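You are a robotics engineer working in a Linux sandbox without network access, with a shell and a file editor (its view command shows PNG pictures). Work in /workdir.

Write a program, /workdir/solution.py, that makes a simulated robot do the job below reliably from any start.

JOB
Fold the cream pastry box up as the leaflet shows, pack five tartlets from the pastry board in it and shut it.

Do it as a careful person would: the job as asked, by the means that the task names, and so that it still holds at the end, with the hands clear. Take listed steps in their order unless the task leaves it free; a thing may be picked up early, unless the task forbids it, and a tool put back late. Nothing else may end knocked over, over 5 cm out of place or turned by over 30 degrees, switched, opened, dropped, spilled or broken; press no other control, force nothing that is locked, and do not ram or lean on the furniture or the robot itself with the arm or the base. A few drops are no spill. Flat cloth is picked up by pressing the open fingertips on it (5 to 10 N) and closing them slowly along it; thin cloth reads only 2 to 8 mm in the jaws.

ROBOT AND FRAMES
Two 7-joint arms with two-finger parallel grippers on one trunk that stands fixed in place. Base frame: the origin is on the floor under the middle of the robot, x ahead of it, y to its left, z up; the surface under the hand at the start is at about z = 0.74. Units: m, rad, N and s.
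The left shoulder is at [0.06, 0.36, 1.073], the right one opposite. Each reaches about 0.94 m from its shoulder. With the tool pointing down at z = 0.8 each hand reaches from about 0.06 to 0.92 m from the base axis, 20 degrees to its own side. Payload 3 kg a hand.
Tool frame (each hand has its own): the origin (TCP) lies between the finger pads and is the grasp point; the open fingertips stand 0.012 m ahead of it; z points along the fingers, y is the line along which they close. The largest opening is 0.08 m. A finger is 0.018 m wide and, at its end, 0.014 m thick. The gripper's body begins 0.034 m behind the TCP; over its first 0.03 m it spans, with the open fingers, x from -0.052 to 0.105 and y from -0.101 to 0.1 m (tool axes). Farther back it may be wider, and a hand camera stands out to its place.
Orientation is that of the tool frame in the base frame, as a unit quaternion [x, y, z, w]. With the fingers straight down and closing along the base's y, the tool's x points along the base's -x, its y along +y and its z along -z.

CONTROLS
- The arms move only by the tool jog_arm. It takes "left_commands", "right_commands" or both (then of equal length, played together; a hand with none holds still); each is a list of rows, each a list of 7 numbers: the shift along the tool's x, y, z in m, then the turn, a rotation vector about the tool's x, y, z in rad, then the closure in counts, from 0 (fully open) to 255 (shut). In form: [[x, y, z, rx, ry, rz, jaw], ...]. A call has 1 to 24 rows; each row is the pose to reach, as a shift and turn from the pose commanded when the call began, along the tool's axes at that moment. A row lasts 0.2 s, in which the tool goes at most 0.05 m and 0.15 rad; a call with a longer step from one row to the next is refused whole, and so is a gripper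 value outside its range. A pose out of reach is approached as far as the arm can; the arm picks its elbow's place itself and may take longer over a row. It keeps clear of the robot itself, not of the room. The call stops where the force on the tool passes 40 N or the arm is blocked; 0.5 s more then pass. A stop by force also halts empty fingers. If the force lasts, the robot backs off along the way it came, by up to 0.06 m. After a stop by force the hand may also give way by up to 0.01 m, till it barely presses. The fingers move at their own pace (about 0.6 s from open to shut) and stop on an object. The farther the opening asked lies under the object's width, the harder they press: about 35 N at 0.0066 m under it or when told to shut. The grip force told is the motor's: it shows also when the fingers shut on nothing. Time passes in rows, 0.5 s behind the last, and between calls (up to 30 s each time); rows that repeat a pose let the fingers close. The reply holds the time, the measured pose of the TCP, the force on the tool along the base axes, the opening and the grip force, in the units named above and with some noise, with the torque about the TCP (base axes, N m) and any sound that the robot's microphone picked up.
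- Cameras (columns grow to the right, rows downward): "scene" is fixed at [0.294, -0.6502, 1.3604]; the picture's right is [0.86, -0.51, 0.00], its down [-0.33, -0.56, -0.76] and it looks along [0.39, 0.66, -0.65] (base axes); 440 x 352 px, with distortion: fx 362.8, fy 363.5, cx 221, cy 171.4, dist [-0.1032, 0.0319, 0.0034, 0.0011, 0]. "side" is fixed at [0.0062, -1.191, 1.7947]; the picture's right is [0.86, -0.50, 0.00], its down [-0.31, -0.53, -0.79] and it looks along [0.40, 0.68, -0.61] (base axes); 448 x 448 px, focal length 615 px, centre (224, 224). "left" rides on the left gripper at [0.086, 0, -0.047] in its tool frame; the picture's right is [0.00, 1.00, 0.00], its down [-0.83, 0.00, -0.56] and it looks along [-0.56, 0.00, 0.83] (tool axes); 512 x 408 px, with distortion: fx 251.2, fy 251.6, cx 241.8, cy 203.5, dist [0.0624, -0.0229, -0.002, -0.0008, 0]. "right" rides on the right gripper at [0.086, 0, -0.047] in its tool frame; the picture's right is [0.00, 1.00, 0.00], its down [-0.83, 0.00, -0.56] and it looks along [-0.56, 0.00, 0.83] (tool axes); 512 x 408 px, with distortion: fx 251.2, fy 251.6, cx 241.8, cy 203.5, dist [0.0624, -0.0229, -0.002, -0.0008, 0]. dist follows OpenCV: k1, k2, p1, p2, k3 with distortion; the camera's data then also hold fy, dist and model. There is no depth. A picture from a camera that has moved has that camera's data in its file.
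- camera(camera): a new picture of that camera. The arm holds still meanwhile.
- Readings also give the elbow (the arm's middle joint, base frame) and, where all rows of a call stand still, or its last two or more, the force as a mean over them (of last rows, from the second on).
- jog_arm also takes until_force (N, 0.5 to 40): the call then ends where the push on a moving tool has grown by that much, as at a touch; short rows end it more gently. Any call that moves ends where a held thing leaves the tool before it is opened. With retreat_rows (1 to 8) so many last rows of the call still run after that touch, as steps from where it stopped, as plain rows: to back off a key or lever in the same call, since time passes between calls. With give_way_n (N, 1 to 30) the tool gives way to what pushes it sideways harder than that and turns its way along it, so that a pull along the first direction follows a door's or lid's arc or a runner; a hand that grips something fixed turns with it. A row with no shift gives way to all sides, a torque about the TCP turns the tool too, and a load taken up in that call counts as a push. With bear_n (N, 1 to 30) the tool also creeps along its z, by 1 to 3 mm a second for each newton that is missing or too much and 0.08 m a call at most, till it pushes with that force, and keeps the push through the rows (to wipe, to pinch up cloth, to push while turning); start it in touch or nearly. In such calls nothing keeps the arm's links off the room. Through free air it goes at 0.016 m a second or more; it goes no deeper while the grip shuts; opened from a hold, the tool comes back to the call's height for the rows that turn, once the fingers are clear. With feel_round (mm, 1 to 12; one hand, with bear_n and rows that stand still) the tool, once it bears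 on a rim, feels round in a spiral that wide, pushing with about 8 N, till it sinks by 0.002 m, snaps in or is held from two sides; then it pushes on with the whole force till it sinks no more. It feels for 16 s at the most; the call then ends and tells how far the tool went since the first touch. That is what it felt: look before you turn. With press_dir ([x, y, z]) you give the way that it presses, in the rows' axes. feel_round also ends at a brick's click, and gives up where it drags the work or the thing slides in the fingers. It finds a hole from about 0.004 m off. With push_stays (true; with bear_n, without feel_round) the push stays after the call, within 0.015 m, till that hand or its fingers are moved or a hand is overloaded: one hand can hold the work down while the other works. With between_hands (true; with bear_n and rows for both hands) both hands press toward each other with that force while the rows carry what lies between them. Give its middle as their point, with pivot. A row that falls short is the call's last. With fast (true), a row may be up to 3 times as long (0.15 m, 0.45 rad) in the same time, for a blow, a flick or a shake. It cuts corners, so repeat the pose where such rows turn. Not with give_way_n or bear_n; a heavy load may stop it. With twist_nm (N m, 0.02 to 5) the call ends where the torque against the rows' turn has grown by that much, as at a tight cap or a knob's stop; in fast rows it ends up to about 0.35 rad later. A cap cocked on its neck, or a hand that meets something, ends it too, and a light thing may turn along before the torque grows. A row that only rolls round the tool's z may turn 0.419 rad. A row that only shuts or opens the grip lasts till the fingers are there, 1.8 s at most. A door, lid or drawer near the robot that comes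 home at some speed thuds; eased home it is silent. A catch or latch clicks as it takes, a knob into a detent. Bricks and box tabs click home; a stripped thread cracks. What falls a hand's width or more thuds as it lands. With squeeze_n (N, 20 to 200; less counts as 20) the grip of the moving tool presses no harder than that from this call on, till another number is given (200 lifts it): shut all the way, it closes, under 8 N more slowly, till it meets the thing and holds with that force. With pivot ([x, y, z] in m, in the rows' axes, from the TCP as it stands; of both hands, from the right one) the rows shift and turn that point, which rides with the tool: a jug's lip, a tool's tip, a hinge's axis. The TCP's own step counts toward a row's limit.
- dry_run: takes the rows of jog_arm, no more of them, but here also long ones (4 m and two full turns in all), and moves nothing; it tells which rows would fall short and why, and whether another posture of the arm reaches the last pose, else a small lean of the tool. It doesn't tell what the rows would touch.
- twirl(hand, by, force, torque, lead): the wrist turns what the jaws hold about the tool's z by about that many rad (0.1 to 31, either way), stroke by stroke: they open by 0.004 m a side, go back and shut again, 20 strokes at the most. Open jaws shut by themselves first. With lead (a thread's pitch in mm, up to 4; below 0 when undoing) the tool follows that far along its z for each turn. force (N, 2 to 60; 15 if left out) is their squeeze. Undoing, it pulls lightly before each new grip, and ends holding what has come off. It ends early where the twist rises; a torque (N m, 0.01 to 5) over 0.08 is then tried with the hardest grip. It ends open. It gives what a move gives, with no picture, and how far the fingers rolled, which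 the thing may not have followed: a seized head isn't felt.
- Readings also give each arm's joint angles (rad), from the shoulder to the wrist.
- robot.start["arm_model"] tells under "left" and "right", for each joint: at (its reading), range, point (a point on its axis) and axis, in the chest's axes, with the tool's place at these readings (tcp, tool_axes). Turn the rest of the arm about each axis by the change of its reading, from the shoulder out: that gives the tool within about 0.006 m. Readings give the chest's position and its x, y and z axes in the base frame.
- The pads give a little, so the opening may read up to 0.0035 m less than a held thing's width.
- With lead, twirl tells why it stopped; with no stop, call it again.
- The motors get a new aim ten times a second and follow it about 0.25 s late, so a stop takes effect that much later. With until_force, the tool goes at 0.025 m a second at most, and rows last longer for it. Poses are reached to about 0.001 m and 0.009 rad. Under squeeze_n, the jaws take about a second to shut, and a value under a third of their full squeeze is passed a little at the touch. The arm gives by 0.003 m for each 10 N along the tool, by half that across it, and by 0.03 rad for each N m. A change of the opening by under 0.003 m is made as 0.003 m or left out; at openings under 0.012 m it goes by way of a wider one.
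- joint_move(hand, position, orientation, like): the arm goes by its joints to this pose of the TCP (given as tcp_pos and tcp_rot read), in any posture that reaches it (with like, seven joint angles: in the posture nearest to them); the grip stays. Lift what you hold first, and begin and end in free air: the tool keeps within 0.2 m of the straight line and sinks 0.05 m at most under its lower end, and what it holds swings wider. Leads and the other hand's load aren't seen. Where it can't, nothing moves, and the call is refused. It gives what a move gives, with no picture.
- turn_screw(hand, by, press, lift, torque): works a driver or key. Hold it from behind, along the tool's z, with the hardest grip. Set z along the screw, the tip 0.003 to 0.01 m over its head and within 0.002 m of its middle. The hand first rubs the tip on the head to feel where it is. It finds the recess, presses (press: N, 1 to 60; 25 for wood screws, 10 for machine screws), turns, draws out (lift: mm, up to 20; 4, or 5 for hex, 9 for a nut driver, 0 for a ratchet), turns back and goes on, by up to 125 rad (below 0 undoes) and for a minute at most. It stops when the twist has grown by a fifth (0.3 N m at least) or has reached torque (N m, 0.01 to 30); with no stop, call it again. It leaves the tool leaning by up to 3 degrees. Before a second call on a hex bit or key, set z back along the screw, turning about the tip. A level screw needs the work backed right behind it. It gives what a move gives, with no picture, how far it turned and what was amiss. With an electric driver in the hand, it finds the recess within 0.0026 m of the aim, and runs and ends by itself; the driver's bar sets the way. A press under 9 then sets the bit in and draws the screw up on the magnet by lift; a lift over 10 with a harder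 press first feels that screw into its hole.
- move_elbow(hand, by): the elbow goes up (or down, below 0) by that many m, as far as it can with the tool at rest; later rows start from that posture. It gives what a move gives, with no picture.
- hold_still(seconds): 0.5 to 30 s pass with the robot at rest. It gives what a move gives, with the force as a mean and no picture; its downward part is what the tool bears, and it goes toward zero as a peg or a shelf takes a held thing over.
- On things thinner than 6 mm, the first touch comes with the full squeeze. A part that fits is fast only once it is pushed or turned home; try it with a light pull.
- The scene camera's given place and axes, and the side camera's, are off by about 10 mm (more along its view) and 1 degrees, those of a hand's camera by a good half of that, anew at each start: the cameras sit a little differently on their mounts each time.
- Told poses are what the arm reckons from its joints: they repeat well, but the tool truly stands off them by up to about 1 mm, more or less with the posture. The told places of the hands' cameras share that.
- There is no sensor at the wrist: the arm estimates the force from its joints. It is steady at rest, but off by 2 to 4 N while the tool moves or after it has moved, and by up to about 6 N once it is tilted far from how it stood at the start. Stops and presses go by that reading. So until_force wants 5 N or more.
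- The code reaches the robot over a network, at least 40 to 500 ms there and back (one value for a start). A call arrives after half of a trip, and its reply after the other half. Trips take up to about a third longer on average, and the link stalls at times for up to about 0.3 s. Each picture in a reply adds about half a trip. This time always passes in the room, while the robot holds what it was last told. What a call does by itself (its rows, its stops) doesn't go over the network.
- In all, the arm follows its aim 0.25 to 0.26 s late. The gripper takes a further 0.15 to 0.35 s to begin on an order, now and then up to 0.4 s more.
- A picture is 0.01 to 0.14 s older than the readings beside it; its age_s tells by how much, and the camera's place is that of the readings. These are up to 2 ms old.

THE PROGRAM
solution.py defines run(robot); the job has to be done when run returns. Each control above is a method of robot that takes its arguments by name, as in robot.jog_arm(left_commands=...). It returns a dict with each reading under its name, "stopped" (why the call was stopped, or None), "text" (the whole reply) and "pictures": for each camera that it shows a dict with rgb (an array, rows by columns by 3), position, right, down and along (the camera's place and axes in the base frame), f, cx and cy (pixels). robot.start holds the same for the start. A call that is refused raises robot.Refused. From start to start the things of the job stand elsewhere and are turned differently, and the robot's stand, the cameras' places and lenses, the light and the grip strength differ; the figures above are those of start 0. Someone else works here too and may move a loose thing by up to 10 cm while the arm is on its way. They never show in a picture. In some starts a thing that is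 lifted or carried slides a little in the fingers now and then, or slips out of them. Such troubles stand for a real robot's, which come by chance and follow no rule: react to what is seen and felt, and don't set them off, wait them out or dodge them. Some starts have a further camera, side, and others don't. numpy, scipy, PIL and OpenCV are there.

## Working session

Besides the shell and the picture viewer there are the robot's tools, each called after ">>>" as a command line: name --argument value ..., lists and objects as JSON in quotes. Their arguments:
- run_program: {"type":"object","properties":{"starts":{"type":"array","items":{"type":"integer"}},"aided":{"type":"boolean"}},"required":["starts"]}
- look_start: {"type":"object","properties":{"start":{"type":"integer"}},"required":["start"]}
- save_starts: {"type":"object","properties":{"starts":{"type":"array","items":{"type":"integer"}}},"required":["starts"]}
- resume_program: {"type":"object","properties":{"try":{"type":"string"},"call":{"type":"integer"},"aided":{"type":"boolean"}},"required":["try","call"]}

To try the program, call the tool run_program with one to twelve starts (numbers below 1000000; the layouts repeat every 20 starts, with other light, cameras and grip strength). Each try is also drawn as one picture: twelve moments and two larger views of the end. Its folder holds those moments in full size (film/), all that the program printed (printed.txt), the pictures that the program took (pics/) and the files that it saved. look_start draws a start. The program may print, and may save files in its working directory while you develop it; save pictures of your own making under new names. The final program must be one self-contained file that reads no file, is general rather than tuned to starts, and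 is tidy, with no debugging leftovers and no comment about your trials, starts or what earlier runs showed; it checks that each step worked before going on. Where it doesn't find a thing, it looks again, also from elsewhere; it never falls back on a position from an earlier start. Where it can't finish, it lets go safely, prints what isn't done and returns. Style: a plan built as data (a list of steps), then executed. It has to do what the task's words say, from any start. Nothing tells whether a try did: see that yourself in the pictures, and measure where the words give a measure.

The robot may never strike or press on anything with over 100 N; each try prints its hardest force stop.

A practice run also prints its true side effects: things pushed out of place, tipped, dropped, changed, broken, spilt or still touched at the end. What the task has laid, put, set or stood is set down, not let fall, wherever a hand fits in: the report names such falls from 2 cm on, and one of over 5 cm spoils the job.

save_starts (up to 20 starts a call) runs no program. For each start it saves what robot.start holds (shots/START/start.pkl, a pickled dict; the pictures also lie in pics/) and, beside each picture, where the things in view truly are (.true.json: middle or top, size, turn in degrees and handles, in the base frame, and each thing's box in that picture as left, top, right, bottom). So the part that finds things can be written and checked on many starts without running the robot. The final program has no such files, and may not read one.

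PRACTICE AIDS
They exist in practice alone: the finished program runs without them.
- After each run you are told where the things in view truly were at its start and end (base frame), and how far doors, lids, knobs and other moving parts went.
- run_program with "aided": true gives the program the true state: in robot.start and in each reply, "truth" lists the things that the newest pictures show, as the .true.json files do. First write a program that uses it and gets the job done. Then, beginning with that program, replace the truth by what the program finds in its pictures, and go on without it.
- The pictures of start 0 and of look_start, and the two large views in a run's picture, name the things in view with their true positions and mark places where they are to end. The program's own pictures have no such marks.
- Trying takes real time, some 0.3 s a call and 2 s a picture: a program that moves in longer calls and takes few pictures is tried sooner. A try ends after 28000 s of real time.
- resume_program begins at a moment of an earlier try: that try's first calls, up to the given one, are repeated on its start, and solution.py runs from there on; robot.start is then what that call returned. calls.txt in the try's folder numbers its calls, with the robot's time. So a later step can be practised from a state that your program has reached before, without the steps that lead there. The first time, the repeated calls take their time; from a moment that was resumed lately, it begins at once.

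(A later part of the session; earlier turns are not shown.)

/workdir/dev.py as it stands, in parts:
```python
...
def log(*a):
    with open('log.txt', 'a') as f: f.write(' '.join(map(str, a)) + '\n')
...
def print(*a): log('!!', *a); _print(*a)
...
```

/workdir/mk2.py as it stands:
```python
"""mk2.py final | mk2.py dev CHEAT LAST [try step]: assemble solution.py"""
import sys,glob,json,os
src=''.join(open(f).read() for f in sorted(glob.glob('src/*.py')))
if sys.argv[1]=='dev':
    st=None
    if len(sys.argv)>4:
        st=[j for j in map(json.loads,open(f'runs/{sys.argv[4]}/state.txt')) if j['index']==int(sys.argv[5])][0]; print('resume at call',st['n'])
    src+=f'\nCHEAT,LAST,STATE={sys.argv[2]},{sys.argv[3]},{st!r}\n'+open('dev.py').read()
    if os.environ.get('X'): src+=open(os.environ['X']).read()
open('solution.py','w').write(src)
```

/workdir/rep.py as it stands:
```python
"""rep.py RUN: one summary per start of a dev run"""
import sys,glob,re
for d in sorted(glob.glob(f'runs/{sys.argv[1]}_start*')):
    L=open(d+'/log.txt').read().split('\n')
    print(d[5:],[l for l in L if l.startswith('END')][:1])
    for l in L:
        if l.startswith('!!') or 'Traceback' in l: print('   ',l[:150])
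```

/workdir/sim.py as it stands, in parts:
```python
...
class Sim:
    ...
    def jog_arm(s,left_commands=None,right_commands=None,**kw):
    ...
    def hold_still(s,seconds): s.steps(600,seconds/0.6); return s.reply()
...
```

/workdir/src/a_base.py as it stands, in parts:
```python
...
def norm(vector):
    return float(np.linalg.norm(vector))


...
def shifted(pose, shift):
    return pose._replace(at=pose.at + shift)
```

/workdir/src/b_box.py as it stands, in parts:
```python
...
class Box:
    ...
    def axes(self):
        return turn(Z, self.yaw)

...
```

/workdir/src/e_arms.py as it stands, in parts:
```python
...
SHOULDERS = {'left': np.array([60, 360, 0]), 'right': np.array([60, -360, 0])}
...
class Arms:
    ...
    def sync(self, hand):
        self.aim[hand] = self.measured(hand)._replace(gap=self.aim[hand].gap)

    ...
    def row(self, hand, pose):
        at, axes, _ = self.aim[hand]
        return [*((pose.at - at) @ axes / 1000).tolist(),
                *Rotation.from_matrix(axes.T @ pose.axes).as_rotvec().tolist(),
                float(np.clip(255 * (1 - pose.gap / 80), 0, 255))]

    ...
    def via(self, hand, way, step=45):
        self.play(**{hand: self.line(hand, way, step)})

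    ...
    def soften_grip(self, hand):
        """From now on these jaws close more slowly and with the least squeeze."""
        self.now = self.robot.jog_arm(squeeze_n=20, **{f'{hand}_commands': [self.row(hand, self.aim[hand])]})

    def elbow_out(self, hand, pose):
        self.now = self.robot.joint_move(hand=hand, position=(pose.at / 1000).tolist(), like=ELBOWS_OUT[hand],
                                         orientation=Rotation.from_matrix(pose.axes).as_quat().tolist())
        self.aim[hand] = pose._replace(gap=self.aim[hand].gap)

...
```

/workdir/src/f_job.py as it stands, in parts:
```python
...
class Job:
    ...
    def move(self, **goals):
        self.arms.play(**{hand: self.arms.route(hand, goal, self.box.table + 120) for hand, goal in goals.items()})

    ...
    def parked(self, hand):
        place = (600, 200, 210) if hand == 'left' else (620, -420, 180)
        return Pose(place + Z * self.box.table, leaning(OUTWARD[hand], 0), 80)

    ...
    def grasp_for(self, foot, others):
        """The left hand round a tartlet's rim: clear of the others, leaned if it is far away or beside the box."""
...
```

>>> run_program --starts '[60,73,74,77,78,81]' --aided true

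```text
start 60: the program ran to its end; ended at 1031 s after 539 calls; force stops 1, the hardest at 40 N; side effects: none; picture: runs/065_start60/film.png
truly, at the start (base frame, m): cream pastry box middle [0.665, -0.058, 0.741], turned 169.0 degrees; tartlet middle [0.637, 0.191, 0.761], turned -83.0 degrees; cream pastry box inside top [0.665, -0.059, 0.743], turned 169.0 degrees; tartlet middle [0.717, 0.164, 0.761], turned -58.0 degrees; tartlet middle [0.557, 0.217, 0.761], turned -108.0 degrees; tartlet middle [0.702, 0.253, 0.761], turned -8.0 degrees; tartlet middle [0.622, 0.28, 0.761], turned -33.0 degrees; cream pastry box back wall middle [0.646, -0.154, 0.741], turned to -0.0 degrees (shut 90.0, open 0.0); cream pastry box left back ear middle [0.765, -0.176, 0.741], turned to 0.0 degrees (shut 90.0, open 0.0); cream pastry box lid middle [0.629, -0.246, 0.741], turned to 0.0 degrees (shut 90.0, open 0.0); cream pastry box left side middle [0.783, -0.081, 0.741], turned to 0.0 degrees (shut 90.0, open 0.0); cream pastry box right back ear middle [0.528, -0.131, 0.741], turned to 0.0 degrees (shut 90.0, open 0.0); cream pastry box left lid wing middle [0.736, -0.269, 0.741], turned to 0.0 degrees (shut 90.0, open 0.0); cream pastry box right side middle [0.546, -0.035, 0.741], turned to 0.0 degrees (shut 90.0, open 0.0); cream pastry box front wall middle [0.683, 0.039, 0.741], turned to -0.0 degrees (shut 90.0, open 0.0); cream pastry box right lid wing middle [0.52, -0.228, 0.741], turned to 0.0 degrees (shut 90.0, open 0.0)
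truly, at the end (base frame, m): cream pastry box middle [0.582, -0.078, 0.741], turned 180.0 degrees; tartlet middle [0.539, -0.12, 0.752], turned 177.0 degrees; cream pastry box inside top [0.582, -0.079, 0.743], turned 180.0 degrees; tartlet middle [0.623, -0.12, 0.752], turned -119.0 degrees; tartlet middle [0.54, -0.047, 0.752], turned -154.0 degrees; tartlet middle [0.624, -0.048, 0.752], turned -89.0 degrees; tartlet middle [0.583, -0.081, 0.752], turned -42.0 degrees; pastry board middle [0.65, 0.229, 0.746], turned -108.0 degrees; cream pastry box wall top middle [0.582, -0.007, 0.789], turned to 91.7 degrees (shut 90.0, open 0.0); cream pastry box front wall middle [0.582, -0.003, 0.766], turned to 89.4 degrees (shut 90.0, open 0.0); cream pastry box lid flap middle [0.582, -0.015, 0.772], turned to 87.6 degrees (shut 90.0, open 0.0); cream pastry box inner wall middle [0.582, -0.01, 0.766], turned to 87.4 degrees (shut 90.0, open 0.0); cream pastry box left front ear middle [0.649, -0.007, 0.766], turned to 89.6 degrees (shut 90.0, open 0.0); cream pastry box back wall middle [0.581, -0.153, 0.766], turned to 87.3 degrees (shut 90.0, open 0.0); cream pastry box left back ear middle [0.651, -0.149, 0.765], turned to 89.4 degrees (shut 90.0, open 0.0); cream pastry box lid middle [0.582, -0.085, 0.79], turned to 91.9 degrees (shut 90.0, open 0.0)
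truly, parts that move: cream pastry box back wall turns from 90 (shut) to 0 (open) degrees: -0 at the start, -0.4 to 90.6 on the way, 87.3 at the end; cream pastry box left back ear turns from 90 (shut) to 0 (open) degrees: 0 at the start, -2.3 to 154.7 on the way, 89.4 at the end; cream pastry box lid turns from 90 (shut) to 0 (open) degrees: 0 at the start, -0.2 to 91.9 on the way, 91.9 at the end; cream pastry box left side turns from 90 (shut) to 0 (open) degrees: 0 at the start, 0 to 136.1 on the way, 90 at the end; cream pastry box right back ear turns from 90 (shut) to 0 (open) degrees: 0 at the start, -2.5 to 156 on the way, 89.4 at the end; cream pastry box left lid wing turns from 90 (shut) to 0 (open) degrees: 0 at the start, 0 to 151.7 on the way, 88.5 at the end; cream pastry box right side turns from 90 (shut) to 0 (open) degrees: 0 at the start, 0 to 136.2 on the way, 89.7 at the end; cream pastry box front wall turns from 90 (shut) to 0 (open) degrees: -0 at the start, -0 to 91.2 on the way, 89.4 at the end
raise the far side: stopped in row 8 (left hand): the force on the tool passed its limit at 40 N (the readings are from after the stop); the commanded pose is now the measured one
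pack tartlet 2: the tartlet is not in the fingers
pack tartlet 2: the tartlet is not in the fingers
pack tartlet 2: the tartlet is not in the fingers
pack tartlet 3: the tartlet is not in the fingers

start 73: the program ran to its end; ended at 958 s after 410 calls; force stops 0; side effects: none; picture: runs/065_start73/film.png
truly, at the start (base frame, m): cream pastry box middle [0.631, -0.102, 0.741], turned 162.0 degrees; tartlet middle [0.669, 0.257, 0.761], turned 97.0 degrees; cream pastry box inside top [0.631, -0.104, 0.743], turned 162.0 degrees; tartlet middle [0.749, 0.231, 0.761], turned 72.0 degrees; tartlet middle [0.589, 0.283, 0.761], turned 122.0 degrees; tartlet middle [0.605, 0.194, 0.761], turned 172.0 degrees; tartlet middle [0.685, 0.168, 0.761], turned 147.0 degrees; cream pastry box right back ear middle [0.486, -0.157, 0.741], turned to 0.0 degrees (shut 90.0, open 0.0); cream pastry box right side middle [0.517, -0.064, 0.741], turned to 0.0 degrees (shut 90.0, open 0.0); cream pastry box back wall middle [0.601, -0.195, 0.741], turned to -0.0 degrees (shut 90.0, open 0.0); pastry board middle [0.657, 0.219, 0.746], turned 72.0 degrees; cream pastry box right lid wing middle [0.466, -0.252, 0.741], turned to 0.0 degrees (shut 90.0, open 0.0); cream pastry box lid middle [0.571, -0.284, 0.741], turned to -0.0 degrees (shut 90.0, open 0.0); cream pastry box right front ear middle [0.548, 0.031, 0.741], turned to -0.0 degrees (shut 90.0, open 0.0); cream pastry box front wall middle [0.662, -0.009, 0.741], turned to -0.0 degrees (shut 90.0, open 0.0); cream pastry box wall top middle [0.67, 0.017, 0.741], turned to -0.0 degrees (shut 90.0, open 0.0)
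truly, at the end (base frame, m): cream pastry box middle [0.58, -0.072, 0.741], turned -178.0 degrees; tartlet middle [0.539, -0.115, 0.752], turned 42.0 degrees; cream pastry box inside top [0.58, -0.074, 0.743], turned -178.0 degrees; tartlet middle [0.624, -0.113, 0.752], turned 101.0 degrees; tartlet middle [0.538, -0.043, 0.752], turned 18.0 degrees; tartlet middle [0.622, -0.042, 0.752], turned 76.0 degrees; tartlet middle [0.582, -0.076, 0.752], turned 84.0 degrees; pastry board middle [0.657, 0.219, 0.746], turned 72.0 degrees; cream pastry box wall top middle [0.578, -0.001, 0.79], turned to 89.6 degrees (shut 90.0, open 0.0); cream pastry box front wall middle [0.578, 0.002, 0.766], turned to 89.4 degrees (shut 90.0, open 0.0); cream pastry box left front ear middle [0.646, 0.001, 0.766], turned to 89.6 degrees (shut 90.0, open 0.0); cream pastry box inner wall middle [0.578, -0.005, 0.766], turned to 89.5 degrees (shut 90.0, open 0.0); cream pastry box lid flap middle [0.579, -0.009, 0.769], turned to 86.8 degrees (shut 90.0, open 0.0); cream pastry box right front ear middle [0.511, -0.003, 0.766], turned to 89.6 degrees (shut 90.0, open 0.0); cream pastry box back wall middle [0.582, -0.147, 0.766], turned to 87.4 degrees (shut 90.0, open 0.0); cream pastry box left back ear middle [0.652, -0.141, 0.766], turned to 89.4 degrees (shut 90.0, open 0.0)
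truly, parts that move: cream pastry box right back ear turns from 90 (shut) to 0 (open) degrees: 0 at the start, -0.9 to 154.7 on the way, 89.4 at the end; cream pastry box right side turns from 90 (shut) to 0 (open) degrees: 0 at the start, -1.5 to 135 on the way, 89.8 at the end; cream pastry box back wall turns from 90 (shut) to 0 (open) degrees: -0 at the start, -0.6 to 90.6 on the way, 87.4 at the end; cream pastry box right lid wing turns from 90 (shut) to 0 (open) degrees: 0 at the start, 0 to 154.1 on the way, 90.1 at the end; cream pastry box lid turns from 90 (shut) to 0 (open) degrees: -0 at the start, -0.2 to 92.8 on the way, 92.8 at the end; cream pastry box right front ear turns from 90 (shut) to 0 (open) degrees: -0 at the start, -0.9 to 152.1 on the way, 89.6 at the end; cream pastry box front wall turns from 90 (shut) to 0 (open) degrees: -0 at the start, -0.1 to 91.3 on the way, 89.4 at the end; cream pastry box wall top turns from 90 (shut) to 0 (open) degrees: -0 at the start, -0 to 96.1 on the way, 89.6 at the end

start 74: the program ran to its end; ended at 751 s after 394 calls; force stops 0; side effects: none; picture: runs/065_start74/film.png
truly, at the start (base frame, m): cream pastry box middle [0.679, -0.044, 0.741], turned 176.0 degrees; tartlet middle [0.591, 0.275, 0.761], turned 111.0 degrees; cream pastry box inside top [0.679, -0.046, 0.743], turned 176.0 degrees; tartlet middle [0.63, 0.356, 0.761], turned 61.0 degrees; tartlet middle [0.541, 0.343, 0.761], turned 136.0 degrees; tartlet middle [0.581, 0.424, 0.761], turned 86.0 degrees; tartlet middle [0.68, 0.289, 0.761], turned 36.0 degrees; pastry board middle [0.598, 0.333, 0.746], turned 36.0 degrees; cream pastry box right back ear middle [0.551, -0.133, 0.741], turned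 to 0.0 degrees (shut 90.0, open 0.0); cream pastry box right side middle [0.558, -0.035, 0.741], turned to 0.0 degrees (shut 90.0, open 0.0); cream pastry box back wall middle [0.671, -0.142, 0.741], turned to -0.0 degrees (shut 90.0, open 0.0); cream pastry box right lid wing middle [0.554, -0.23, 0.741], turned to 0.0 degrees (shut 90.0, open 0.0); cream pastry box lid middle [0.664, -0.235, 0.741], turned to 0.0 degrees (shut 90.0, open 0.0); cream pastry box right front ear middle [0.566, 0.065, 0.741], turned to -0.0 degrees (shut 90.0, open 0.0); cream pastry box front wall middle [0.686, 0.054, 0.741], turned to -0.0 degrees (shut 90.0, open 0.0); cream pastry box left back ear middle [0.792, -0.151, 0.741], turned to 0.0 degrees (shut 90.0, open 0.0)
truly, at the end (base frame, m): cream pastry box middle [0.579, -0.072, 0.741], turned 179.0 degrees; tartlet middle [0.537, -0.113, 0.752], turned 167.0 degrees; cream pastry box inside top [0.579, -0.074, 0.743], turned 179.0 degrees; tartlet middle [0.622, -0.116, 0.752], turned -12.0 degrees; tartlet middle [0.539, -0.041, 0.752], turned 29.0 degrees; tartlet middle [0.624, -0.044, 0.752], turned -30.0 degrees; tartlet middle [0.582, -0.076, 0.752], turned 41.0 degrees; pastry board middle [0.598, 0.333, 0.746], turned 36.0 degrees; cream pastry box wall top middle [0.581, -0.001, 0.789], turned to 91.6 degrees (shut 90.0, open 0.0); cream pastry box front wall middle [0.581, 0.002, 0.766], turned to 89.4 degrees (shut 90.0, open 0.0); cream pastry box lid flap middle [0.581, -0.01, 0.772], turned to 87.6 degrees (shut 90.0, open 0.0); cream pastry box inner wall middle [0.581, -0.005, 0.766], turned to 87.5 degrees (shut 90.0, open 0.0); cream pastry box left front ear middle [0.648, -0.003, 0.766], turned to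 89.6 degrees (shut 90.0, open 0.0); cream pastry box right front ear middle [0.514, 0.0, 0.766], turned to 89.6 degrees (shut 90.0, open 0.0); cream pastry box back wall middle [0.578, -0.147, 0.766], turned to 87.3 degrees (shut 90.0, open 0.0); cream pastry box left back ear middle [0.648, -0.145, 0.766], turned to 89.4 degrees (shut 90.0, open 0.0)
truly, parts that move: cream pastry box right back ear turns from 90 (shut) to 0 (open) degrees: 0 at the start, -1.3 to 169.5 on the way, 89.4 at the end; cream pastry box right side turns from 90 (shut) to 0 (open) degrees: 0 at the start, 0 to 135.2 on the way, 89.8 at the end; cream pastry box back wall turns from 90 (shut) to 0 (open) degrees: -0 at the start, -0.4 to 90.5 on the way, 87.3 at the end; cream pastry box right lid wing turns from 90 (shut) to 0 (open) degrees: 0 at the start, 0 to 152 on the way, 88.6 at the end; cream pastry box lid turns from 90 (shut) to 0 (open) degrees: 0 at the start, -0.2 to 91.8 on the way, 91.8 at the end; cream pastry box right front ear turns from 90 (shut) to 0 (open) degrees: -0 at the start, -1.3 to 152.5 on the way, 89.6 at the end; cream pastry box front wall turns from 90 (shut) to 0 (open) degrees: -0 at the start, -0 to 91.3 on the way, 89.4 at the end; cream pastry box left back ear turns from 90 (shut) to 0 (open) degrees: 0 at the start, -1.9 to 151.9 on the way, 89.4 at the end

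start 77: the program ran to its end; ended at 887 s after 426 calls; force stops 1, the hardest at 40 N; side effects: none; picture: runs/065_start77/film.png
truly, at the start (base frame, m): cream pastry box middle [0.642, -0.057, 0.741], turned 144.0 degrees; tartlet middle [0.745, 0.205, 0.761], turned -60.0 degrees; cream pastry box inside top [0.641, -0.059, 0.743], turned 144.0 degrees; tartlet middle [0.666, 0.234, 0.761], turned -85.0 degrees; tartlet middle [0.655, 0.324, 0.761], turned -35.0 degrees; tartlet middle [0.733, 0.295, 0.761], turned -10.0 degrees; tartlet middle [0.588, 0.263, 0.761], turned -110.0 degrees; cream pastry box left back ear middle [0.682, -0.207, 0.741], turned to 0.0 degrees (shut 90.0, open 0.0); cream pastry box left side middle [0.739, -0.128, 0.741], turned to 0.0 degrees (shut 90.0, open 0.0); cream pastry box back wall middle [0.584, -0.137, 0.741], turned to -0.0 degrees (shut 90.0, open 0.0); cream pastry box left lid wing middle [0.617, -0.279, 0.741], turned to 0.0 degrees (shut 90.0, open 0.0); cream pastry box lid middle [0.529, -0.212, 0.741], turned to -0.0 degrees (shut 90.0, open 0.0); cream pastry box left front ear middle [0.798, -0.047, 0.741], turned to -0.0 degrees (shut 90.0, open 0.0); cream pastry box front wall middle [0.699, 0.022, 0.741], turned to -0.0 degrees (shut 90.0, open 0.0); cream pastry box wall top middle [0.716, 0.044, 0.741], turned to -0.0 degrees (shut 90.0, open 0.0); cream pastry box right back ear middle [0.487, -0.066, 0.741], turned to 0.0 degrees (shut 90.0, open 0.0)
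truly, at the end (base frame, m): cream pastry box middle [0.576, -0.069, 0.741], turned 179.0 degrees; tartlet middle [0.533, -0.111, 0.752], turned 168.0 degrees; cream pastry box inside top [0.575, -0.071, 0.743], turned 179.0 degrees; tartlet middle [0.617, -0.113, 0.752], turned -124.0 degrees; tartlet middle [0.536, -0.037, 0.752], turned -165.0 degrees; tartlet middle [0.619, -0.041, 0.752], turned -96.0 degrees; tartlet middle [0.577, -0.073, 0.752], turned -49.0 degrees; pastry board middle [0.68, 0.272, 0.746], turned -110.0 degrees; cream pastry box wall top middle [0.577, 0.002, 0.789], turned to 92.9 degrees (shut 90.0, open 0.0); cream pastry box front wall middle [0.577, 0.005, 0.766], turned to 89.4 degrees (shut 90.0, open 0.0); cream pastry box inner wall middle [0.577, -0.002, 0.766], turned to 86.3 degrees (shut 90.0, open 0.0); cream pastry box left front ear middle [0.645, 0.0, 0.766], turned to 89.6 degrees (shut 90.0, open 0.0); cream pastry box lid flap middle [0.577, -0.006, 0.768], turned to 86.4 degrees (shut 90.0, open 0.0); cream pastry box right front ear middle [0.51, 0.004, 0.765], turned to 89.6 degrees (shut 90.0, open 0.0); cream pastry box left back ear middle [0.643, -0.142, 0.766], turned to 89.4 degrees (shut 90.0, open 0.0); cream pastry box back wall middle [0.574, -0.144, 0.766], turned to 87.4 degrees (shut 90.0, open 0.0)
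truly, parts that move: cream pastry box left back ear turns from 90 (shut) to 0 (open) degrees: 0 at the start, -1.2 to 155.7 on the way, 89.4 at the end; cream pastry box left side turns from 90 (shut) to 0 (open) degrees: 0 at the start, 0 to 135.2 on the way, 89.8 at the end; cream pastry box back wall turns from 90 (shut) to 0 (open) degrees: -0 at the start, -0.7 to 90.6 on the way, 87.4 at the end; cream pastry box left lid wing turns from 90 (shut) to 0 (open) degrees: 0 at the start, 0 to 155 on the way, 90.4 at the end; cream pastry box lid turns from 90 (shut) to 0 (open) degrees: -0 at the start, -0.2 to 93.2 on the way, 93.2 at the end; cream pastry box left front ear turns from 90 (shut) to 0 (open) degrees: -0 at the start, -1.2 to 153.5 on the way, 89.6 at the end; cream pastry box front wall turns from 90 (shut) to 0 (open) degrees: -0 at the start, -0 to 91.2 on the way, 89.4 at the end; cream pastry box wall top turns from 90 (shut) to 0 (open) degrees: -0 at the start, -0 to 97 on the way, 92.9 at the end
fold the flap in: stopped in row 11 (left hand): the force on the tool passed its limit at 40 N (the readings are from after the stop); the commanded pose is now the measured one

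start 78: the program ran to its end; ended at 787 s after 419 calls; force stops 1, the hardest at 40 N; side effects: none; picture: runs/065_start78/film.png
truly, at the start (base frame, m): cream pastry box middle [0.638, -0.123, 0.741], turned -162.0 degrees; tartlet middle [0.753, 0.302, 0.761], turned 32.0 degrees; cream pastry box inside top [0.639, -0.125, 0.743], turned -162.0 degrees; tartlet middle [0.638, 0.207, 0.761], turned 57.0 degrees; tartlet middle [0.701, 0.142, 0.761], turned -18.0 degrees; tartlet middle [0.727, 0.222, 0.761], turned 7.0 degrees; tartlet middle [0.664, 0.287, 0.761], turned 82.0 degrees; cream pastry box right side middle [0.523, -0.16, 0.741], turned to 0.0 degrees (shut 90.0, open 0.0); cream pastry box right back ear middle [0.553, -0.253, 0.741], turned to 0.0 degrees (shut 90.0, open 0.0); cream pastry box back wall middle [0.668, -0.217, 0.741], turned to -0.0 degrees (shut 90.0, open 0.0); cream pastry box right front ear middle [0.493, -0.064, 0.741], turned to -0.0 degrees (shut 90.0, open 0.0); cream pastry box front wall middle [0.609, -0.029, 0.741], turned to -0.0 degrees (shut 90.0, open 0.0); cream pastry box right lid wing middle [0.592, -0.342, 0.741], turned to 0.0 degrees (shut 90.0, open 0.0); cream pastry box wall top middle [0.6, -0.003, 0.741], turned to -0.0 degrees (shut 90.0, open 0.0); cream pastry box lid middle [0.696, -0.305, 0.741], turned to 0.0 degrees (shut 90.0, open 0.0); pastry board middle [0.689, 0.235, 0.746], turned -18.0 degrees
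truly, at the end (base frame, m): cream pastry box middle [0.581, -0.077, 0.741], turned -180.0 degrees; tartlet middle [0.539, -0.118, 0.752], turned 12.0 degrees; cream pastry box inside top [0.581, -0.079, 0.743], turned -180.0 degrees; tartlet middle [0.623, -0.117, 0.752], turned 0.0 degrees; tartlet middle [0.539, -0.045, 0.752], turned -89.0 degrees; pastry board middle [0.689, 0.235, 0.746], turned -18.0 degrees; cream pastry box wall top middle [0.58, -0.006, 0.789], turned to 93.9 degrees (shut 90.0, open 0.0); cream pastry box front wall middle [0.58, -0.003, 0.766], turned to 89.4 degrees (shut 90.0, open 0.0); cream pastry box inner wall middle [0.58, -0.01, 0.765], turned to 85.3 degrees (shut 90.0, open 0.0); cream pastry box left front ear middle [0.648, -0.006, 0.766], turned to 89.6 degrees (shut 90.0, open 0.0); cream pastry box lid flap middle [0.58, -0.014, 0.769], turned to 86.7 degrees (shut 90.0, open 0.0); cream pastry box right front ear middle [0.513, -0.006, 0.766], turned to 89.6 degrees (shut 90.0, open 0.0); cream pastry box back wall middle [0.581, -0.152, 0.766], turned to 87.4 degrees (shut 90.0, open 0.0); cream pastry box left back ear middle [0.65, -0.148, 0.765], turned to 89.4 degrees (shut 90.0, open 0.0); cream pastry box lid middle [0.581, -0.084, 0.789], turned to 92.9 degrees (shut 90.0, open 0.0); cream pastry box right back ear middle [0.511, -0.148, 0.765], turned to 89.4 degrees (shut 90.0, open 0.0)
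truly, parts that move: cream pastry box right side turns from 90 (shut) to 0 (open) degrees: 0 at the start, -1.1 to 135.4 on the way, 89.9 at the end; cream pastry box right back ear turns from 90 (shut) to 0 (open) degrees: 0 at the start, -1.4 to 156.3 on the way, 89.4 at the end; cream pastry box back wall turns from 90 (shut) to 0 (open) degrees: -0 at the start, -0.5 to 90.5 on the way, 87.4 at the end; cream pastry box right front ear turns from 90 (shut) to 0 (open) degrees: -0 at the start, -1.4 to 153 on the way, 89.6 at the end; cream pastry box front wall turns from 90 (shut) to 0 (open) degrees: -0 at the start, -0 to 91.3 on the way, 89.4 at the end; cream pastry box right lid wing turns from 90 (shut) to 0 (open) degrees: 0 at the start, 0 to 154.5 on the way, 90 at the end; cream pastry box wall top turns from 90 (shut) to 0 (open) degrees: -0 at the start, -0 to 97.8 on the way, 93.9 at the end; cream pastry box lid turns from 90 (shut) to 0 (open) degrees: 0 at the start, -0.2 to 92.9 on the way, 92.9 at the end
raise the far side: stopped in row 8 (left hand): the force on the tool passed its limit at 40 N (the readings are from after the stop); the commanded pose is now the measured one

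start 81: the program ran to its end; ended at 806 s after 427 calls; force stops 0; side effects: none; picture: runs/065_start81/film.png
truly, at the start (base frame, m): cream pastry box middle [0.592, -0.176, 0.741], turned 169.0 degrees; tartlet middle [0.627, 0.204, 0.761], turned -88.0 degrees; cream pastry box inside top [0.591, -0.177, 0.743], turned 169.0 degrees; tartlet middle [0.697, 0.261, 0.761], turned -13.0 degrees; tartlet middle [0.704, 0.171, 0.761], turned -63.0 degrees; tartlet middle [0.62, 0.294, 0.761], turned -38.0 degrees; tartlet middle [0.549, 0.238, 0.761], turned -113.0 degrees; pastry board middle [0.642, 0.241, 0.746], turned -113.0 degrees; cream pastry box right side middle [0.473, -0.153, 0.741], turned to 0.0 degrees (shut 90.0, open 0.0); cream pastry box back wall middle [0.573, -0.272, 0.741], turned to -0.0 degrees (shut 90.0, open 0.0); cream pastry box front wall middle [0.611, -0.079, 0.741], turned to -0.0 degrees (shut 90.0, open 0.0); cream pastry box right back ear middle [0.455, -0.248, 0.741], turned to 0.0 degrees (shut 90.0, open 0.0); cream pastry box wall top middle [0.616, -0.052, 0.741], turned to -0.0 degrees (shut 90.0, open 0.0); cream pastry box right front ear middle [0.493, -0.054, 0.741], turned to -0.0 degrees (shut 90.0, open 0.0); cream pastry box left side middle [0.71, -0.199, 0.741], turned to 0.0 degrees (shut 90.0, open 0.0); cream pastry box inner wall middle [0.621, -0.026, 0.741], turned to 0.0 degrees (shut 90.0, open 0.0)
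truly, at the end (base frame, m): cream pastry box middle [0.584, -0.073, 0.741], turned -180.0 degrees; tartlet middle [0.542, -0.115, 0.752], turned 171.0 degrees; cream pastry box inside top [0.584, -0.075, 0.743], turned -180.0 degrees; tartlet middle [0.625, -0.115, 0.752], turned -98.0 degrees; tartlet middle [0.542, -0.044, 0.752], turned -163.0 degrees; tartlet middle [0.626, -0.044, 0.752], turned -96.0 degrees; tartlet middle [0.584, -0.079, 0.752], turned -47.0 degrees; pastry board middle [0.642, 0.241, 0.746], turned -113.0 degrees; cream pastry box wall top middle [0.584, -0.002, 0.789], turned to 92.4 degrees (shut 90.0, open 0.0); cream pastry box front wall middle [0.584, 0.001, 0.766], turned to 89.4 degrees (shut 90.0, open 0.0); cream pastry box lid flap middle [0.584, -0.01, 0.778], turned to 89.3 degrees (shut 90.0, open 0.0); cream pastry box inner wall middle [0.584, -0.006, 0.766], turned to 86.8 degrees (shut 90.0, open 0.0); cream pastry box left front ear middle [0.651, -0.002, 0.766], turned to 89.6 degrees (shut 90.0, open 0.0); cream pastry box right front ear middle [0.517, -0.002, 0.766], turned to 89.6 degrees (shut 90.0, open 0.0); cream pastry box back wall middle [0.585, -0.148, 0.766], turned to 87.1 degrees (shut 90.0, open 0.0); cream pastry box left back ear middle [0.654, -0.144, 0.766], turned to 89.4 degrees (shut 90.0, open 0.0)
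truly, parts that move: cream pastry box right side turns from 90 (shut) to 0 (open) degrees: 0 at the start, 0 to 135.6 on the way, 89.9 at the end; cream pastry box back wall turns from 90 (shut) to 0 (open) degrees: -0 at the start, -0.6 to 90.5 on the way, 87.1 at the end; cream pastry box front wall turns from 90 (shut) to 0 (open) degrees: -0 at the start, -0 to 91.2 on the way, 89.4 at the end; cream pastry box right back ear turns from 90 (shut) to 0 (open) degrees: 0 at the start, -1.7 to 156.9 on the way, 89.4 at the end; cream pastry box wall top turns from 90 (shut) to 0 (open) degrees: -0 at the start, -0 to 98.1 on the way, 92.4 at the end; cream pastry box right front ear turns from 90 (shut) to 0 (open) degrees: -0 at the start, -1.6 to 152.2 on the way, 89.6 at the end; cream pastry box left side turns from 90 (shut) to 0 (open) degrees: 0 at the start, 0 to 136.4 on the way, 89.6 at the end; cream pastry box inner wall turns from 90 (shut) to 0 (open) degrees: 0 at the start, 0 to 108.9 on the way, 86.8 at the end
pack tartlet 2: the tartlet is not in the fingers
```

```bash
cd /workdir; python3 rep.py 065 2>&1 | cut -c1-230 | head -60; for s in 60 81; do echo "== $s"; grep -E 'fetch_tartlet:[5-9]|fetch_tartlet:1|holds_tartlet|return_tartlet|!!|pack:1[0-9]' runs/065_start$s/log.txt | sed 's/; the commanded.*//; s/stops so far[^N]*N//; s/the held thing left the tool/LEFT/' | cut -c1-110 | head -70; done
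```

```text
065_start60 ["END 1031.1 {'NS': 90, 'FS': 90, 'NFE': 90, 'FFE': 90, 'NBE': 89, 'FBE': 89, 'FW': 88, 'WT': 92, 'IW': 87, 'BW': 87, 'lid': 92, 'flap': 88, 'NW': 89}"]
    !! raise the far side: stopped in row 8 (left hand): the force on the tool passed its limit at 40 N (the readings are from after the stop); the comman
    !! pack tartlet 2: the tartlet is not in the fingers
    !! pack tartlet 2: the tartlet is not in the fingers
    !! pack tartlet 2: the tartlet is not in the fingers
    !! pack tartlet 3: the tartlet is not in the fingers
065_start73 ["END 957.6 {'NS': 90, 'FS': 89, 'NFE': 90, 'FFE': 90, 'NBE': 89, 'FBE': 89, 'FW': 91, 'WT': 90, 'IW': 90, 'BW': 87, 'lid': 93, 'flap': 87, 'NW': 90}"]
065_start74 ["END 751.3 {'NS': 90, 'FS': 89, 'NFE': 90, 'FFE': 90, 'NBE': 89, 'FBE': 89, 'FW': 90, 'WT': 92, 'IW': 88, 'BW': 87, 'lid': 92, 'flap': 88, 'NW': 89}"]
065_start77 ["END 886.9 {'NS': 90, 'FS': 90, 'NFE': 90, 'FFE': 90, 'NBE': 89, 'FBE': 89, 'FW': 90, 'WT': 93, 'IW': 86, 'BW': 87, 'lid': 93, 'flap': 86, 'NW': 91}"]
    !! fold the flap in: stopped in row 11 (left hand): the force on the tool passed its limit at 40 N (the readings are from after the stop); the command
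065_start78 ["END 786.8 {'NS': 90, 'FS': 90, 'NFE': 90, 'FFE': 90, 'NBE': 89, 'FBE': 89, 'FW': 89, 'WT': 94, 'IW': 85, 'BW': 87, 'lid': 93, 'flap': 87, 'NW': 90}"]
    !! raise the far side: stopped in row 8 (left hand): the force on the tool passed its limit at 40 N (the readings are from after the stop); the comman
065_start81 ["END 805.6 {'NS': 90, 'FS': 90, 'NFE': 90, 'FFE': 90, 'NBE': 89, 'FBE': 89, 'FW': 90, 'WT': 92, 'IW': 87, 'BW': 87, 'lid': 90, 'flap': 89, 'NW': 91}"]
    !! pack tartlet 2: the tartlet is not in the fingers
== 60
!! raise the far side: stopped in row 8 (left hand): the force on the tool passed its limit at 40 N (the readi
#301 630s fetch_tartlet:6 l e[ 0.7 -1.5  1.3] g43.0/3.2 |  stopped in row 2 (left hand): LEFT
#302 632s fetch_tartlet:6 l g44.4/2.3 | 
#303 633s fetch_tartlet:7 l g44.4/2.7 | 
#304 637s fetch_tartlet:9 l g44.4/2.8 |(581 -84 181) 
#305 639s pack:13 l g44.4/2.5 |(581 -84 180) 
#307 642s pack:16 l g44.4/2.8 | 
#308 645s pack:18 l | 
#319 661s fetch_tartlet:6 l g40.3/12.1 |  stopped in row 3 (left hand): LEFT
#320 664s fetch_tartlet:6 l | 
#321 666s fetch_tartlet:7 l | 
#322 667s holds_tartlet:5 still | 
#323 668s holds_tartlet:5 still | 
#324 669s holds_tartlet:5 still | 
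#325 670s holds_tartlet:5 still | 
!! pack tartlet 2: the tartlet is not in the fingers
#330 679s return_tartlet:4 l | 
#331 680s holds_tartlet:5 still | 
#332 682s holds_tartlet:5 still | 
#333 683s holds_tartlet:5 still | 
#334 684s holds_tartlet:5 still | 
#335 686s return_tartlet:6 l | 
#349 707s fetch_tartlet:6 l g39.9/12.4 |  stopped in row 3 (left hand): LEFT
#350 709s fetch_tartlet:6 l | 
#351 711s fetch_tartlet:7 l | 
#352 712s holds_tartlet:5 still | 
#353 714s holds_tartlet:5 still | 
#354 715s holds_tartlet:5 still | 
#355 716s holds_tartlet:5 still | 
!! pack tartlet 2: the tartlet is not in the fingers
#360 725s return_tartlet:4 l | 
#361 726s holds_tartlet:5 still | 
#362 728s holds_tartlet:5 still | 
#363 729s holds_tartlet:5 still | 
#364 730s holds_tartlet:5 still | 
#365 732s return_tartlet:6 l | 
#379 753s fetch_tartlet:6 l g39.5/12.8 |  stopped in row 2 (left hand): LEFT
#380 755s fetch_tartlet:6 l g44.4/2.2 | 
#381 757s fetch_tartlet:7 l | 
#382 758s holds_tartlet:5 still | 
#383 759s holds_tartlet:5 still | 
#384 760s holds_tartlet:5 still | 
#385 761s holds_tartlet:5 still | 
!! pack tartlet 2: the tartlet is not in the fingers
#390 770s return_tartlet:4 l | 
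#391 772s holds_tartlet:5 still | 
#392 773s holds_tartlet:5 still | 
#393 774s holds_tartlet:5 still | 
#394 775s holds_tartlet:5 still | 
#395 777s return_tartlet:6 l | 
#409 799s fetch_tartlet:6 l g39.2/12.0 |  stopped in row 4 (left hand): LEFT
#410 801s fetch_tartlet:6 l g43.7/2.5 | 
#411 802s fetch_tartlet:7 l g43.7/1.9 | 
#412 806s fetch_tartlet:9 l g43.7/2.0 | 
#413 808s pack:13 l g43.7/2.1 |(581 -84 180) 
#415 811s pack:16 l g43.7/2.4 | 
#416 814s pack:18 l | 
#427 829s fetch_tartlet:6 l g39.9/11.5 |  stopped in row 3 (left hand): LEFT
#428 831s fetch_tartlet:6 l | 
#429 833s fetch_tartlet:7 l | 
#430 834s holds_tartlet:5 still | 
#431 835s holds_tartlet:5 still | 
#432 836s holds_tartlet:5 still | 
#433 838s holds_tartlet:5 still | 
!! pack tartlet 3: the tartlet is not in the fingers
#438 847s return_tartlet:4 l | 
#439 848s holds_tartlet:5 still | 
#440 850s holds_tartlet:5 still | 
#441 851s holds_tartlet:5 still | 
#442 852s holds_tartlet:5 still | 
== 81
#282 562s fetch_tartlet:6 l g44.7/2.5 | stopped in row 4 (left hand): LEFT
#283 564s fetch_tartlet:6 l g44.7/2.5 |
#284 565s fetch_tartlet:7 l g44.7/2.3 |
#285 568s fetch_tartlet:9 l g44.7/2.3 |
#286 570s pack:13 l g44.7/2.7 |
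#288 573s pack:16 l g44.7/2.4 |
#289 576s pack:18 l |
#300 590s fetch_tartlet:6 l g45.6/1.8 |
#301 592s fetch_tartlet:7 l g45.6/1.9 |
#302 593s fetch_tartlet:9 l e[ -23.2 -182.5  -30.6] | stopped in row 5 (left hand): LEFT
#303 596s fetch_tartlet:9 l |
#304 597s holds_tartlet:5 still |
#305 598s holds_tartlet:5 still |
#306 599s holds_tartlet:5 still |
#307 600s holds_tartlet:5 still |
!! pack tartlet 2: the tartlet is not in the fingers
#312 610s return_tartlet:4 l |
#313 611s holds_tartlet:5 still |
#314 612s holds_tartlet:5 still |
#315 614s holds_tartlet:5 still |
#316 615s holds_tartlet:5 still |
#317 617s return_tartlet:6 l |
#331 635s fetch_tartlet:6 l g45.0/2.0 |
#332 636s fetch_tartlet:7 l g45.0/2.2 |
#333 639s fetch_tartlet:9 l g45.0/1.7 |
#334 642s pack:13 l g45.0/2.2 |
#336 644s pack:16 l g45.0/2.3 |
#337 647s pack:18 l |
#348 661s fetch_tartlet:6 l g45.6/2.0 |
#349 662s fetch_tartlet:7 l g45.6/2.1 |
#350 666s fetch_tartlet:9 l g45.6/2.3 |
#351 667s pack:13 l g45.6/1.5 |
#353 670s pack:16 l g45.6/2.0 |
#354 673s pack:18 l |
#365 689s fetch_tartlet:6 l g45.6/2.6 |
#366 690s fetch_tartlet:7 l g45.6/1.7 |
#367 693s fetch_tartlet:9 l g45.6/1.5 |
#368 695s pack:13 l g45.6/1.9 |
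#370 697s pack:16 l g45.6/2.4 |
#371 700s pack:18 l |
#382 715s fetch_tartlet:6 l g45.9/2.1 |
#383 716s fetch_tartlet:7 l g45.9/2.1 |
#384 719s fetch_tartlet:9 l g45.9/2.3 |
#385 722s pack:13 l g45.9/2.1 |
#387 725s pack:16 l g45.9/1.8 |
#388 728s pack:18 l |
```

```bash
cd /workdir && grep -E '^#31[5-9]|^#32[0-1]|^==' runs/065_start60/log.txt | tail -12 | cut -c1-140; python3 - <<'EOF'
import json,numpy as np
for l in open('runs/065_start60/views.txt'):
    v=json.loads(l)
    if 310<v['n']<412 and v['hand']=='left': print(v['n'],[np.round(t,1).tolist() for t in v['tarts'] if t[1]>100 and t[0]<660])
EOF
```

```text
== 21 pack tartlet 1 (after call 290)
== 22 pack tartlet 2 (after call 310)
#315 657s reach_tartlet:17 l | stops so far: 1, the hardest at 40 N
#317 659s fetch_tartlet:3 l | stops so far: 1, the hardest at 40 N
#318 660s fetch_tartlet:4 l | stops so far: 1, the hardest at 40 N
#319 661s fetch_tartlet:6 l g40.3/12.1 | stops so far: 1, the hardest at 40 N stopped in row 3 (left hand): the held thing left the tool; th
#320 664s fetch_tartlet:6 l | stops so far: 1, the hardest at 40 N
#321 666s fetch_tartlet:7 l | stops so far: 1, the hardest at 40 N
== 23 pack tartlet 3 (after call 418)
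== 24 pack tartlet 4 (after call 466)
== 25 pack tartlet 5 (after call 484)
== 26 shut the lid (after call 502)
312 [[637.0, 191.0, 761.0], [622.0, 280.0, 761.0]]
314 [[637.0, 191.0, 761.0], [622.0, 280.0, 761.0]]
316 [[637.0, 191.0, 761.0], [622.0, 280.0, 761.0]]
337 [[637.0, 191.0, 761.0], [622.0, 280.0, 761.0]]
340 [[637.0, 191.0, 761.0], [622.0, 280.0, 761.0]]
342 [[637.0, 191.0, 761.0], [622.0, 280.0, 761.0]]
344 [[637.0, 191.0, 761.0], [622.0, 280.0, 761.0]]
346 [[637.0, 191.0, 761.0], [622.0, 280.0, 761.0]]
367 [[637.0, 191.0, 761.0], [622.0, 281.0, 761.0]]
370 [[637.0, 191.0, 761.0], [622.0, 281.0, 761.0]]
372 [[637.0, 191.0, 761.0], [622.0, 281.0, 761.0]]
374 [[637.0, 191.0, 761.0], [622.0, 281.0, 761.0]]
376 [[637.0, 191.0, 761.0], [622.0, 281.0, 761.0]]
397 [[637.0, 191.0, 761.0], [621.0, 281.0, 761.0]]
400 [[637.0, 191.0, 761.0], [621.0, 281.0, 761.0]]
402 [[637.0, 191.0, 761.0], [621.0, 281.0, 761.0]]
404 [[637.0, 191.0, 761.0], [621.0, 281.0, 761.0]]
406 [[637.0, 191.0, 761.0], [621.0, 281.0, 761.0]]
```

```bash
cd /workdir && cat > tmp/x_grip.py <<'EOF'
def extra(job):
    P = job.robot; A = job.arms; job.box.table = 740.
    A.elbow_out('left', job.parked('left'))
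    T = sorted(P.tarts, key=lambda t: norm(t - SHOULDERS['left']))
    def say(r): return f'{r["left_finger_gap"] * 1000:.1f}/{r["left_gripper_force"]}{"!" + r["stopped"][15] if r["stopped"] else ""}'
    def call(gaps, dz=0, **kw):
        g = A.aim['left']; n = len(gaps)
        poses = [shifted(g, Z * dz * (i + 1) / n)._replace(gap=x) for i, x in enumerate(gaps)]
        r = P.r.jog_arm(left_commands=[A.row('left', p) for p in poses], **kw); A.now = r; A.aim['left'] = poses[-1]
        if r['stopped']: A.sync('left')
        return say(r)
    def still(): return say(P.r.hold_still(seconds=0.5))
    plans = (('prog', ([45] * 5, 0), ([45] * 5, 0)), ('ramp', ([57, 54, 51, 48, 45, 45], 0),), ('glide', (list(np.linspace(63, 45, 13)), -2),), ('51', ([51] * 3, 0), ([45], -1)), ('48', ([54, 51, 48, 48], 0), ([45], -1)))
    job.move(left=shifted(job.grasp_for(T[0] - 9 * Z, []), 100 * Z))
    A.soften_grip('left')
    for k in range(3): log('PLAN air', call([66] * 4), call([45], -1), still(), call([51] * 4), call([45], 1), still(), call([48] * 4), call([45], -1), still())
    for t, (name, *calls) in zip(T, plans):
        grasp = job.grasp_for(t - 9 * Z, [u - 9 * Z for u in T])
        job.move(left=shifted(grasp, 40 * Z))
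        for k in range(6):
            g = shifted(grasp, grasp.axes[:, 1] * (1.5, -1.5, 1, -1, 0, 0)[k] - calls[-1][1] * Z)
            A.via('left', [g], 15)
            log('PLAN', name, *[call(*c) for c in calls], '|', still(), still())
            call([66] * 3)
        A.via('left', [shifted(grasp, 60 * Z)], 15)
EOF
X=tmp/x_grip.py python3 mk2.py dev 0 -1
```

```text
(no output)
```

>>> run_program --starts '[60,73]' --aided true

```text
start 60: the program ran to its end; ended at 318 s after 209 calls; force stops 0; side effects: none; picture: runs/066_start60/film.png
truly, at the start (base frame, m): cream pastry box middle [0.665, -0.058, 0.741], turned 169.0 degrees; tartlet middle [0.637, 0.191, 0.761], turned -83.0 degrees; cream pastry box inside top [0.665, -0.059, 0.743], turned 169.0 degrees; tartlet middle [0.717, 0.164, 0.761], turned -58.0 degrees; tartlet middle [0.557, 0.217, 0.761], turned -108.0 degrees; tartlet middle [0.702, 0.253, 0.761], turned -8.0 degrees; tartlet middle [0.622, 0.28, 0.761], turned -33.0 degrees; cream pastry box back wall middle [0.646, -0.154, 0.741], turned to -0.0 degrees (shut 90.0, open 0.0); cream pastry box left back ear middle [0.765, -0.176, 0.741], turned to 0.0 degrees (shut 90.0, open 0.0); cream pastry box lid middle [0.629, -0.246, 0.741], turned to 0.0 degrees (shut 90.0, open 0.0); cream pastry box left side middle [0.783, -0.081, 0.741], turned to 0.0 degrees (shut 90.0, open 0.0); cream pastry box right back ear middle [0.528, -0.131, 0.741], turned to 0.0 degrees (shut 90.0, open 0.0); cream pastry box left lid wing middle [0.736, -0.269, 0.741], turned to 0.0 degrees (shut 90.0, open 0.0); cream pastry box right side middle [0.546, -0.035, 0.741], turned to 0.0 degrees (shut 90.0, open 0.0);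 cream pastry box front wall middle [0.683, 0.039, 0.741], turned to -0.0 degrees (shut 90.0, open 0.0); cream pastry box right lid wing middle [0.52, -0.228, 0.741], turned to 0.0 degrees (shut 90.0, open 0.0)
truly, at the end (base frame, m): cream pastry box middle [0.665, -0.058, 0.741], turned 169.0 degrees; tartlet middle [0.638, 0.191, 0.761], turned -83.0 degrees; cream pastry box inside top [0.665, -0.059, 0.743], turned 169.0 degrees; tartlet middle [0.718, 0.163, 0.761], turned -55.0 degrees; tartlet middle [0.557, 0.217, 0.761], turned -109.0 degrees; tartlet middle [0.703, 0.252, 0.761], turned -7.0 degrees; tartlet middle [0.622, 0.279, 0.761], turned -34.0 degrees; cream pastry box lid flap middle [0.612, -0.333, 0.741], turned to 0.0 degrees (shut 90.0, open 0.0); pastry board middle [0.65, 0.228, 0.746], turned -108.0 degrees; cream pastry box lid middle [0.629, -0.246, 0.741], turned to 0.0 degrees (shut 90.0, open 0.0); cream pastry box right front ear middle [0.565, 0.063, 0.741], turned to -0.0 degrees (shut 90.0, open 0.0); cream pastry box inner wall middle [0.694, 0.092, 0.741], turned to 0.0 degrees (shut 90.0, open 0.0); cream pastry box left lid wing middle [0.736, -0.269, 0.741], turned to 0.0 degrees (shut 90.0, open 0.0); cream pastry box wall top middle [0.689, 0.066, 0.741], turned to -0.0 degrees (shut 90.0, open 0.0); cream pastry box front wall middle [0.683, 0.039, 0.741], turned to -0.0 degrees (shut 90.0, open 0.0); cream pastry box right lid wing middle [0.52, -0.228, 0.741], turned to 0.0 degrees (shut 90.0, open 0.0)
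truly, parts that move: cream pastry box back wall turns from 90 (shut) to 0 (open) degrees: -0 at the start, -0 to -0 on the way, -0 at the end; cream pastry box left back ear turns from 90 (shut) to 0 (open) degrees: 0 at the start, 0 to 0 on the way, 0 at the end; cream pastry box lid turns from 90 (shut) to 0 (open) degrees: 0 at the start, 0 to 0 on the way, 0 at the end; cream pastry box left side turns from 90 (shut) to 0 (open) degrees: 0 at the start, 0 to 0 on the way, 0 at the end; cream pastry box right back ear turns from 90 (shut) to 0 (open) degrees: 0 at the start, 0 to 0 on the way, 0 at the end; cream pastry box left lid wing turns from 90 (shut) to 0 (open) degrees: 0 at the start, 0 to 0 on the way, 0 at the end; cream pastry box right side turns from 90 (shut) to 0 (open) degrees: 0 at the start, 0 to 0 on the way, 0 at the end; cream pastry box front wall turns from 90 (shut) to 0 (open) degrees: -0 at the start, -0 to -0 on the way, -0 at the end

start 73: the program ran to its end; ended at 382 s after 209 calls; force stops 0; side effects: none; picture: runs/066_start73/film.png
truly, at the start (base frame, m): cream pastry box middle [0.631, -0.102, 0.741], turned 162.0 degrees; tartlet middle [0.669, 0.257, 0.761], turned 97.0 degrees; cream pastry box inside top [0.631, -0.104, 0.743], turned 162.0 degrees; tartlet middle [0.749, 0.231, 0.761], turned 72.0 degrees; tartlet middle [0.589, 0.283, 0.761], turned 122.0 degrees; tartlet middle [0.605, 0.194, 0.761], turned 172.0 degrees; tartlet middle [0.685, 0.168, 0.761], turned 147.0 degrees; cream pastry box right back ear middle [0.486, -0.157, 0.741], turned to 0.0 degrees (shut 90.0, open 0.0); cream pastry box right side middle [0.517, -0.064, 0.741], turned to 0.0 degrees (shut 90.0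, open 0.0); cream pastry box back wall middle [0.601, -0.195, 0.741], turned to -0.0 degrees (shut 90.0, open 0.0); pastry board middle [0.657, 0.219, 0.746], turned 72.0 degrees; cream pastry box right lid wing middle [0.466, -0.252, 0.741], turned to 0.0 degrees (shut 90.0, open 0.0); cream pastry box lid middle [0.571, -0.284, 0.741], turned to -0.0 degrees (shut 90.0, open 0.0); cream pastry box right front ear middle [0.548, 0.031, 0.741], turned to -0.0 degrees (shut 90.0, open 0.0); cream pastry box front wall middle [0.662, -0.009, 0.741], turned to -0.0 degrees (shut 90.0, open 0.0); cream pastry box wall top middle [0.67, 0.017, 0.741], turned to -0.0 degrees (shut 90.0, open 0.0)
truly, at the end (base frame, m): cream pastry box middle [0.631, -0.102, 0.741], turned 162.0 degrees; tartlet middle [0.669, 0.256, 0.761], turned 93.0 degrees; cream pastry box inside top [0.631, -0.104, 0.743], turned 162.0 degrees; tartlet middle [0.75, 0.231, 0.761], turned 69.0 degrees; tartlet middle [0.589, 0.283, 0.761], turned 120.0 degrees; tartlet middle [0.605, 0.194, 0.761], turned 174.0 degrees; tartlet middle [0.685, 0.168, 0.761], turned 151.0 degrees; cream pastry box lid flap middle [0.544, -0.368, 0.741], turned to 0.0 degrees (shut 90.0, open 0.0); cream pastry box left lid wing middle [0.675, -0.321, 0.741], turned to 0.0 degrees (shut 90.0, open 0.0); pastry board middle [0.657, 0.219, 0.746], turned 72.0 degrees; cream pastry box lid middle [0.571, -0.284, 0.741], turned to -0.0 degrees (shut 90.0, open 0.0); cream pastry box inner wall middle [0.679, 0.043, 0.741], turned to -0.0 degrees (shut 90.0, open 0.0); cream pastry box right front ear middle [0.548, 0.031, 0.741], turned to -0.0 degrees (shut 90.0, open 0.0); cream pastry box left back ear middle [0.715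, -0.232, 0.741], turned to 0.0 degrees (shut 90.0, open 0.0); cream pastry box wall top middle [0.67, 0.017, 0.741], turned to -0.0 degrees (shut 90.0, open 0.0); cream pastry box back wall middle [0.601, -0.195, 0.741], turned to -0.0 degrees (shut 90.0, open 0.0)
truly, parts that move: cream pastry box right back ear turns from 90 (shut) to 0 (open) degrees: 0 at the start, 0 to 0 on the way, 0 at the end; cream pastry box right side turns from 90 (shut) to 0 (open) degrees: 0 at the start, 0 to 0 on the way, 0 at the end; cream pastry box back wall turns from 90 (shut) to 0 (open) degrees: -0 at the start, -0 to -0 on the way, -0 at the end; cream pastry box right lid wing turns from 90 (shut) to 0 (open) degrees: 0 at the start, 0 to 0 on the way, 0 at the end; cream pastry box lid turns from 90 (shut) to 0 (open) degrees: -0 at the start, -0 to -0 on the way, -0 at the end; cream pastry box right front ear turns from 90 (shut) to 0 (open) degrees: -0 at the start, -0 to -0 on the way, -0 at the end; cream pastry box front wall turns from 90 (shut) to 0 (open) degrees: -0 at the start, -0 to -0 on the way, -0 at the end; cream pastry box wall top turns from 90 (shut) to 0 (open) degrees: -0 at the start, -0 to -0 on the way, -0 at the end
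```

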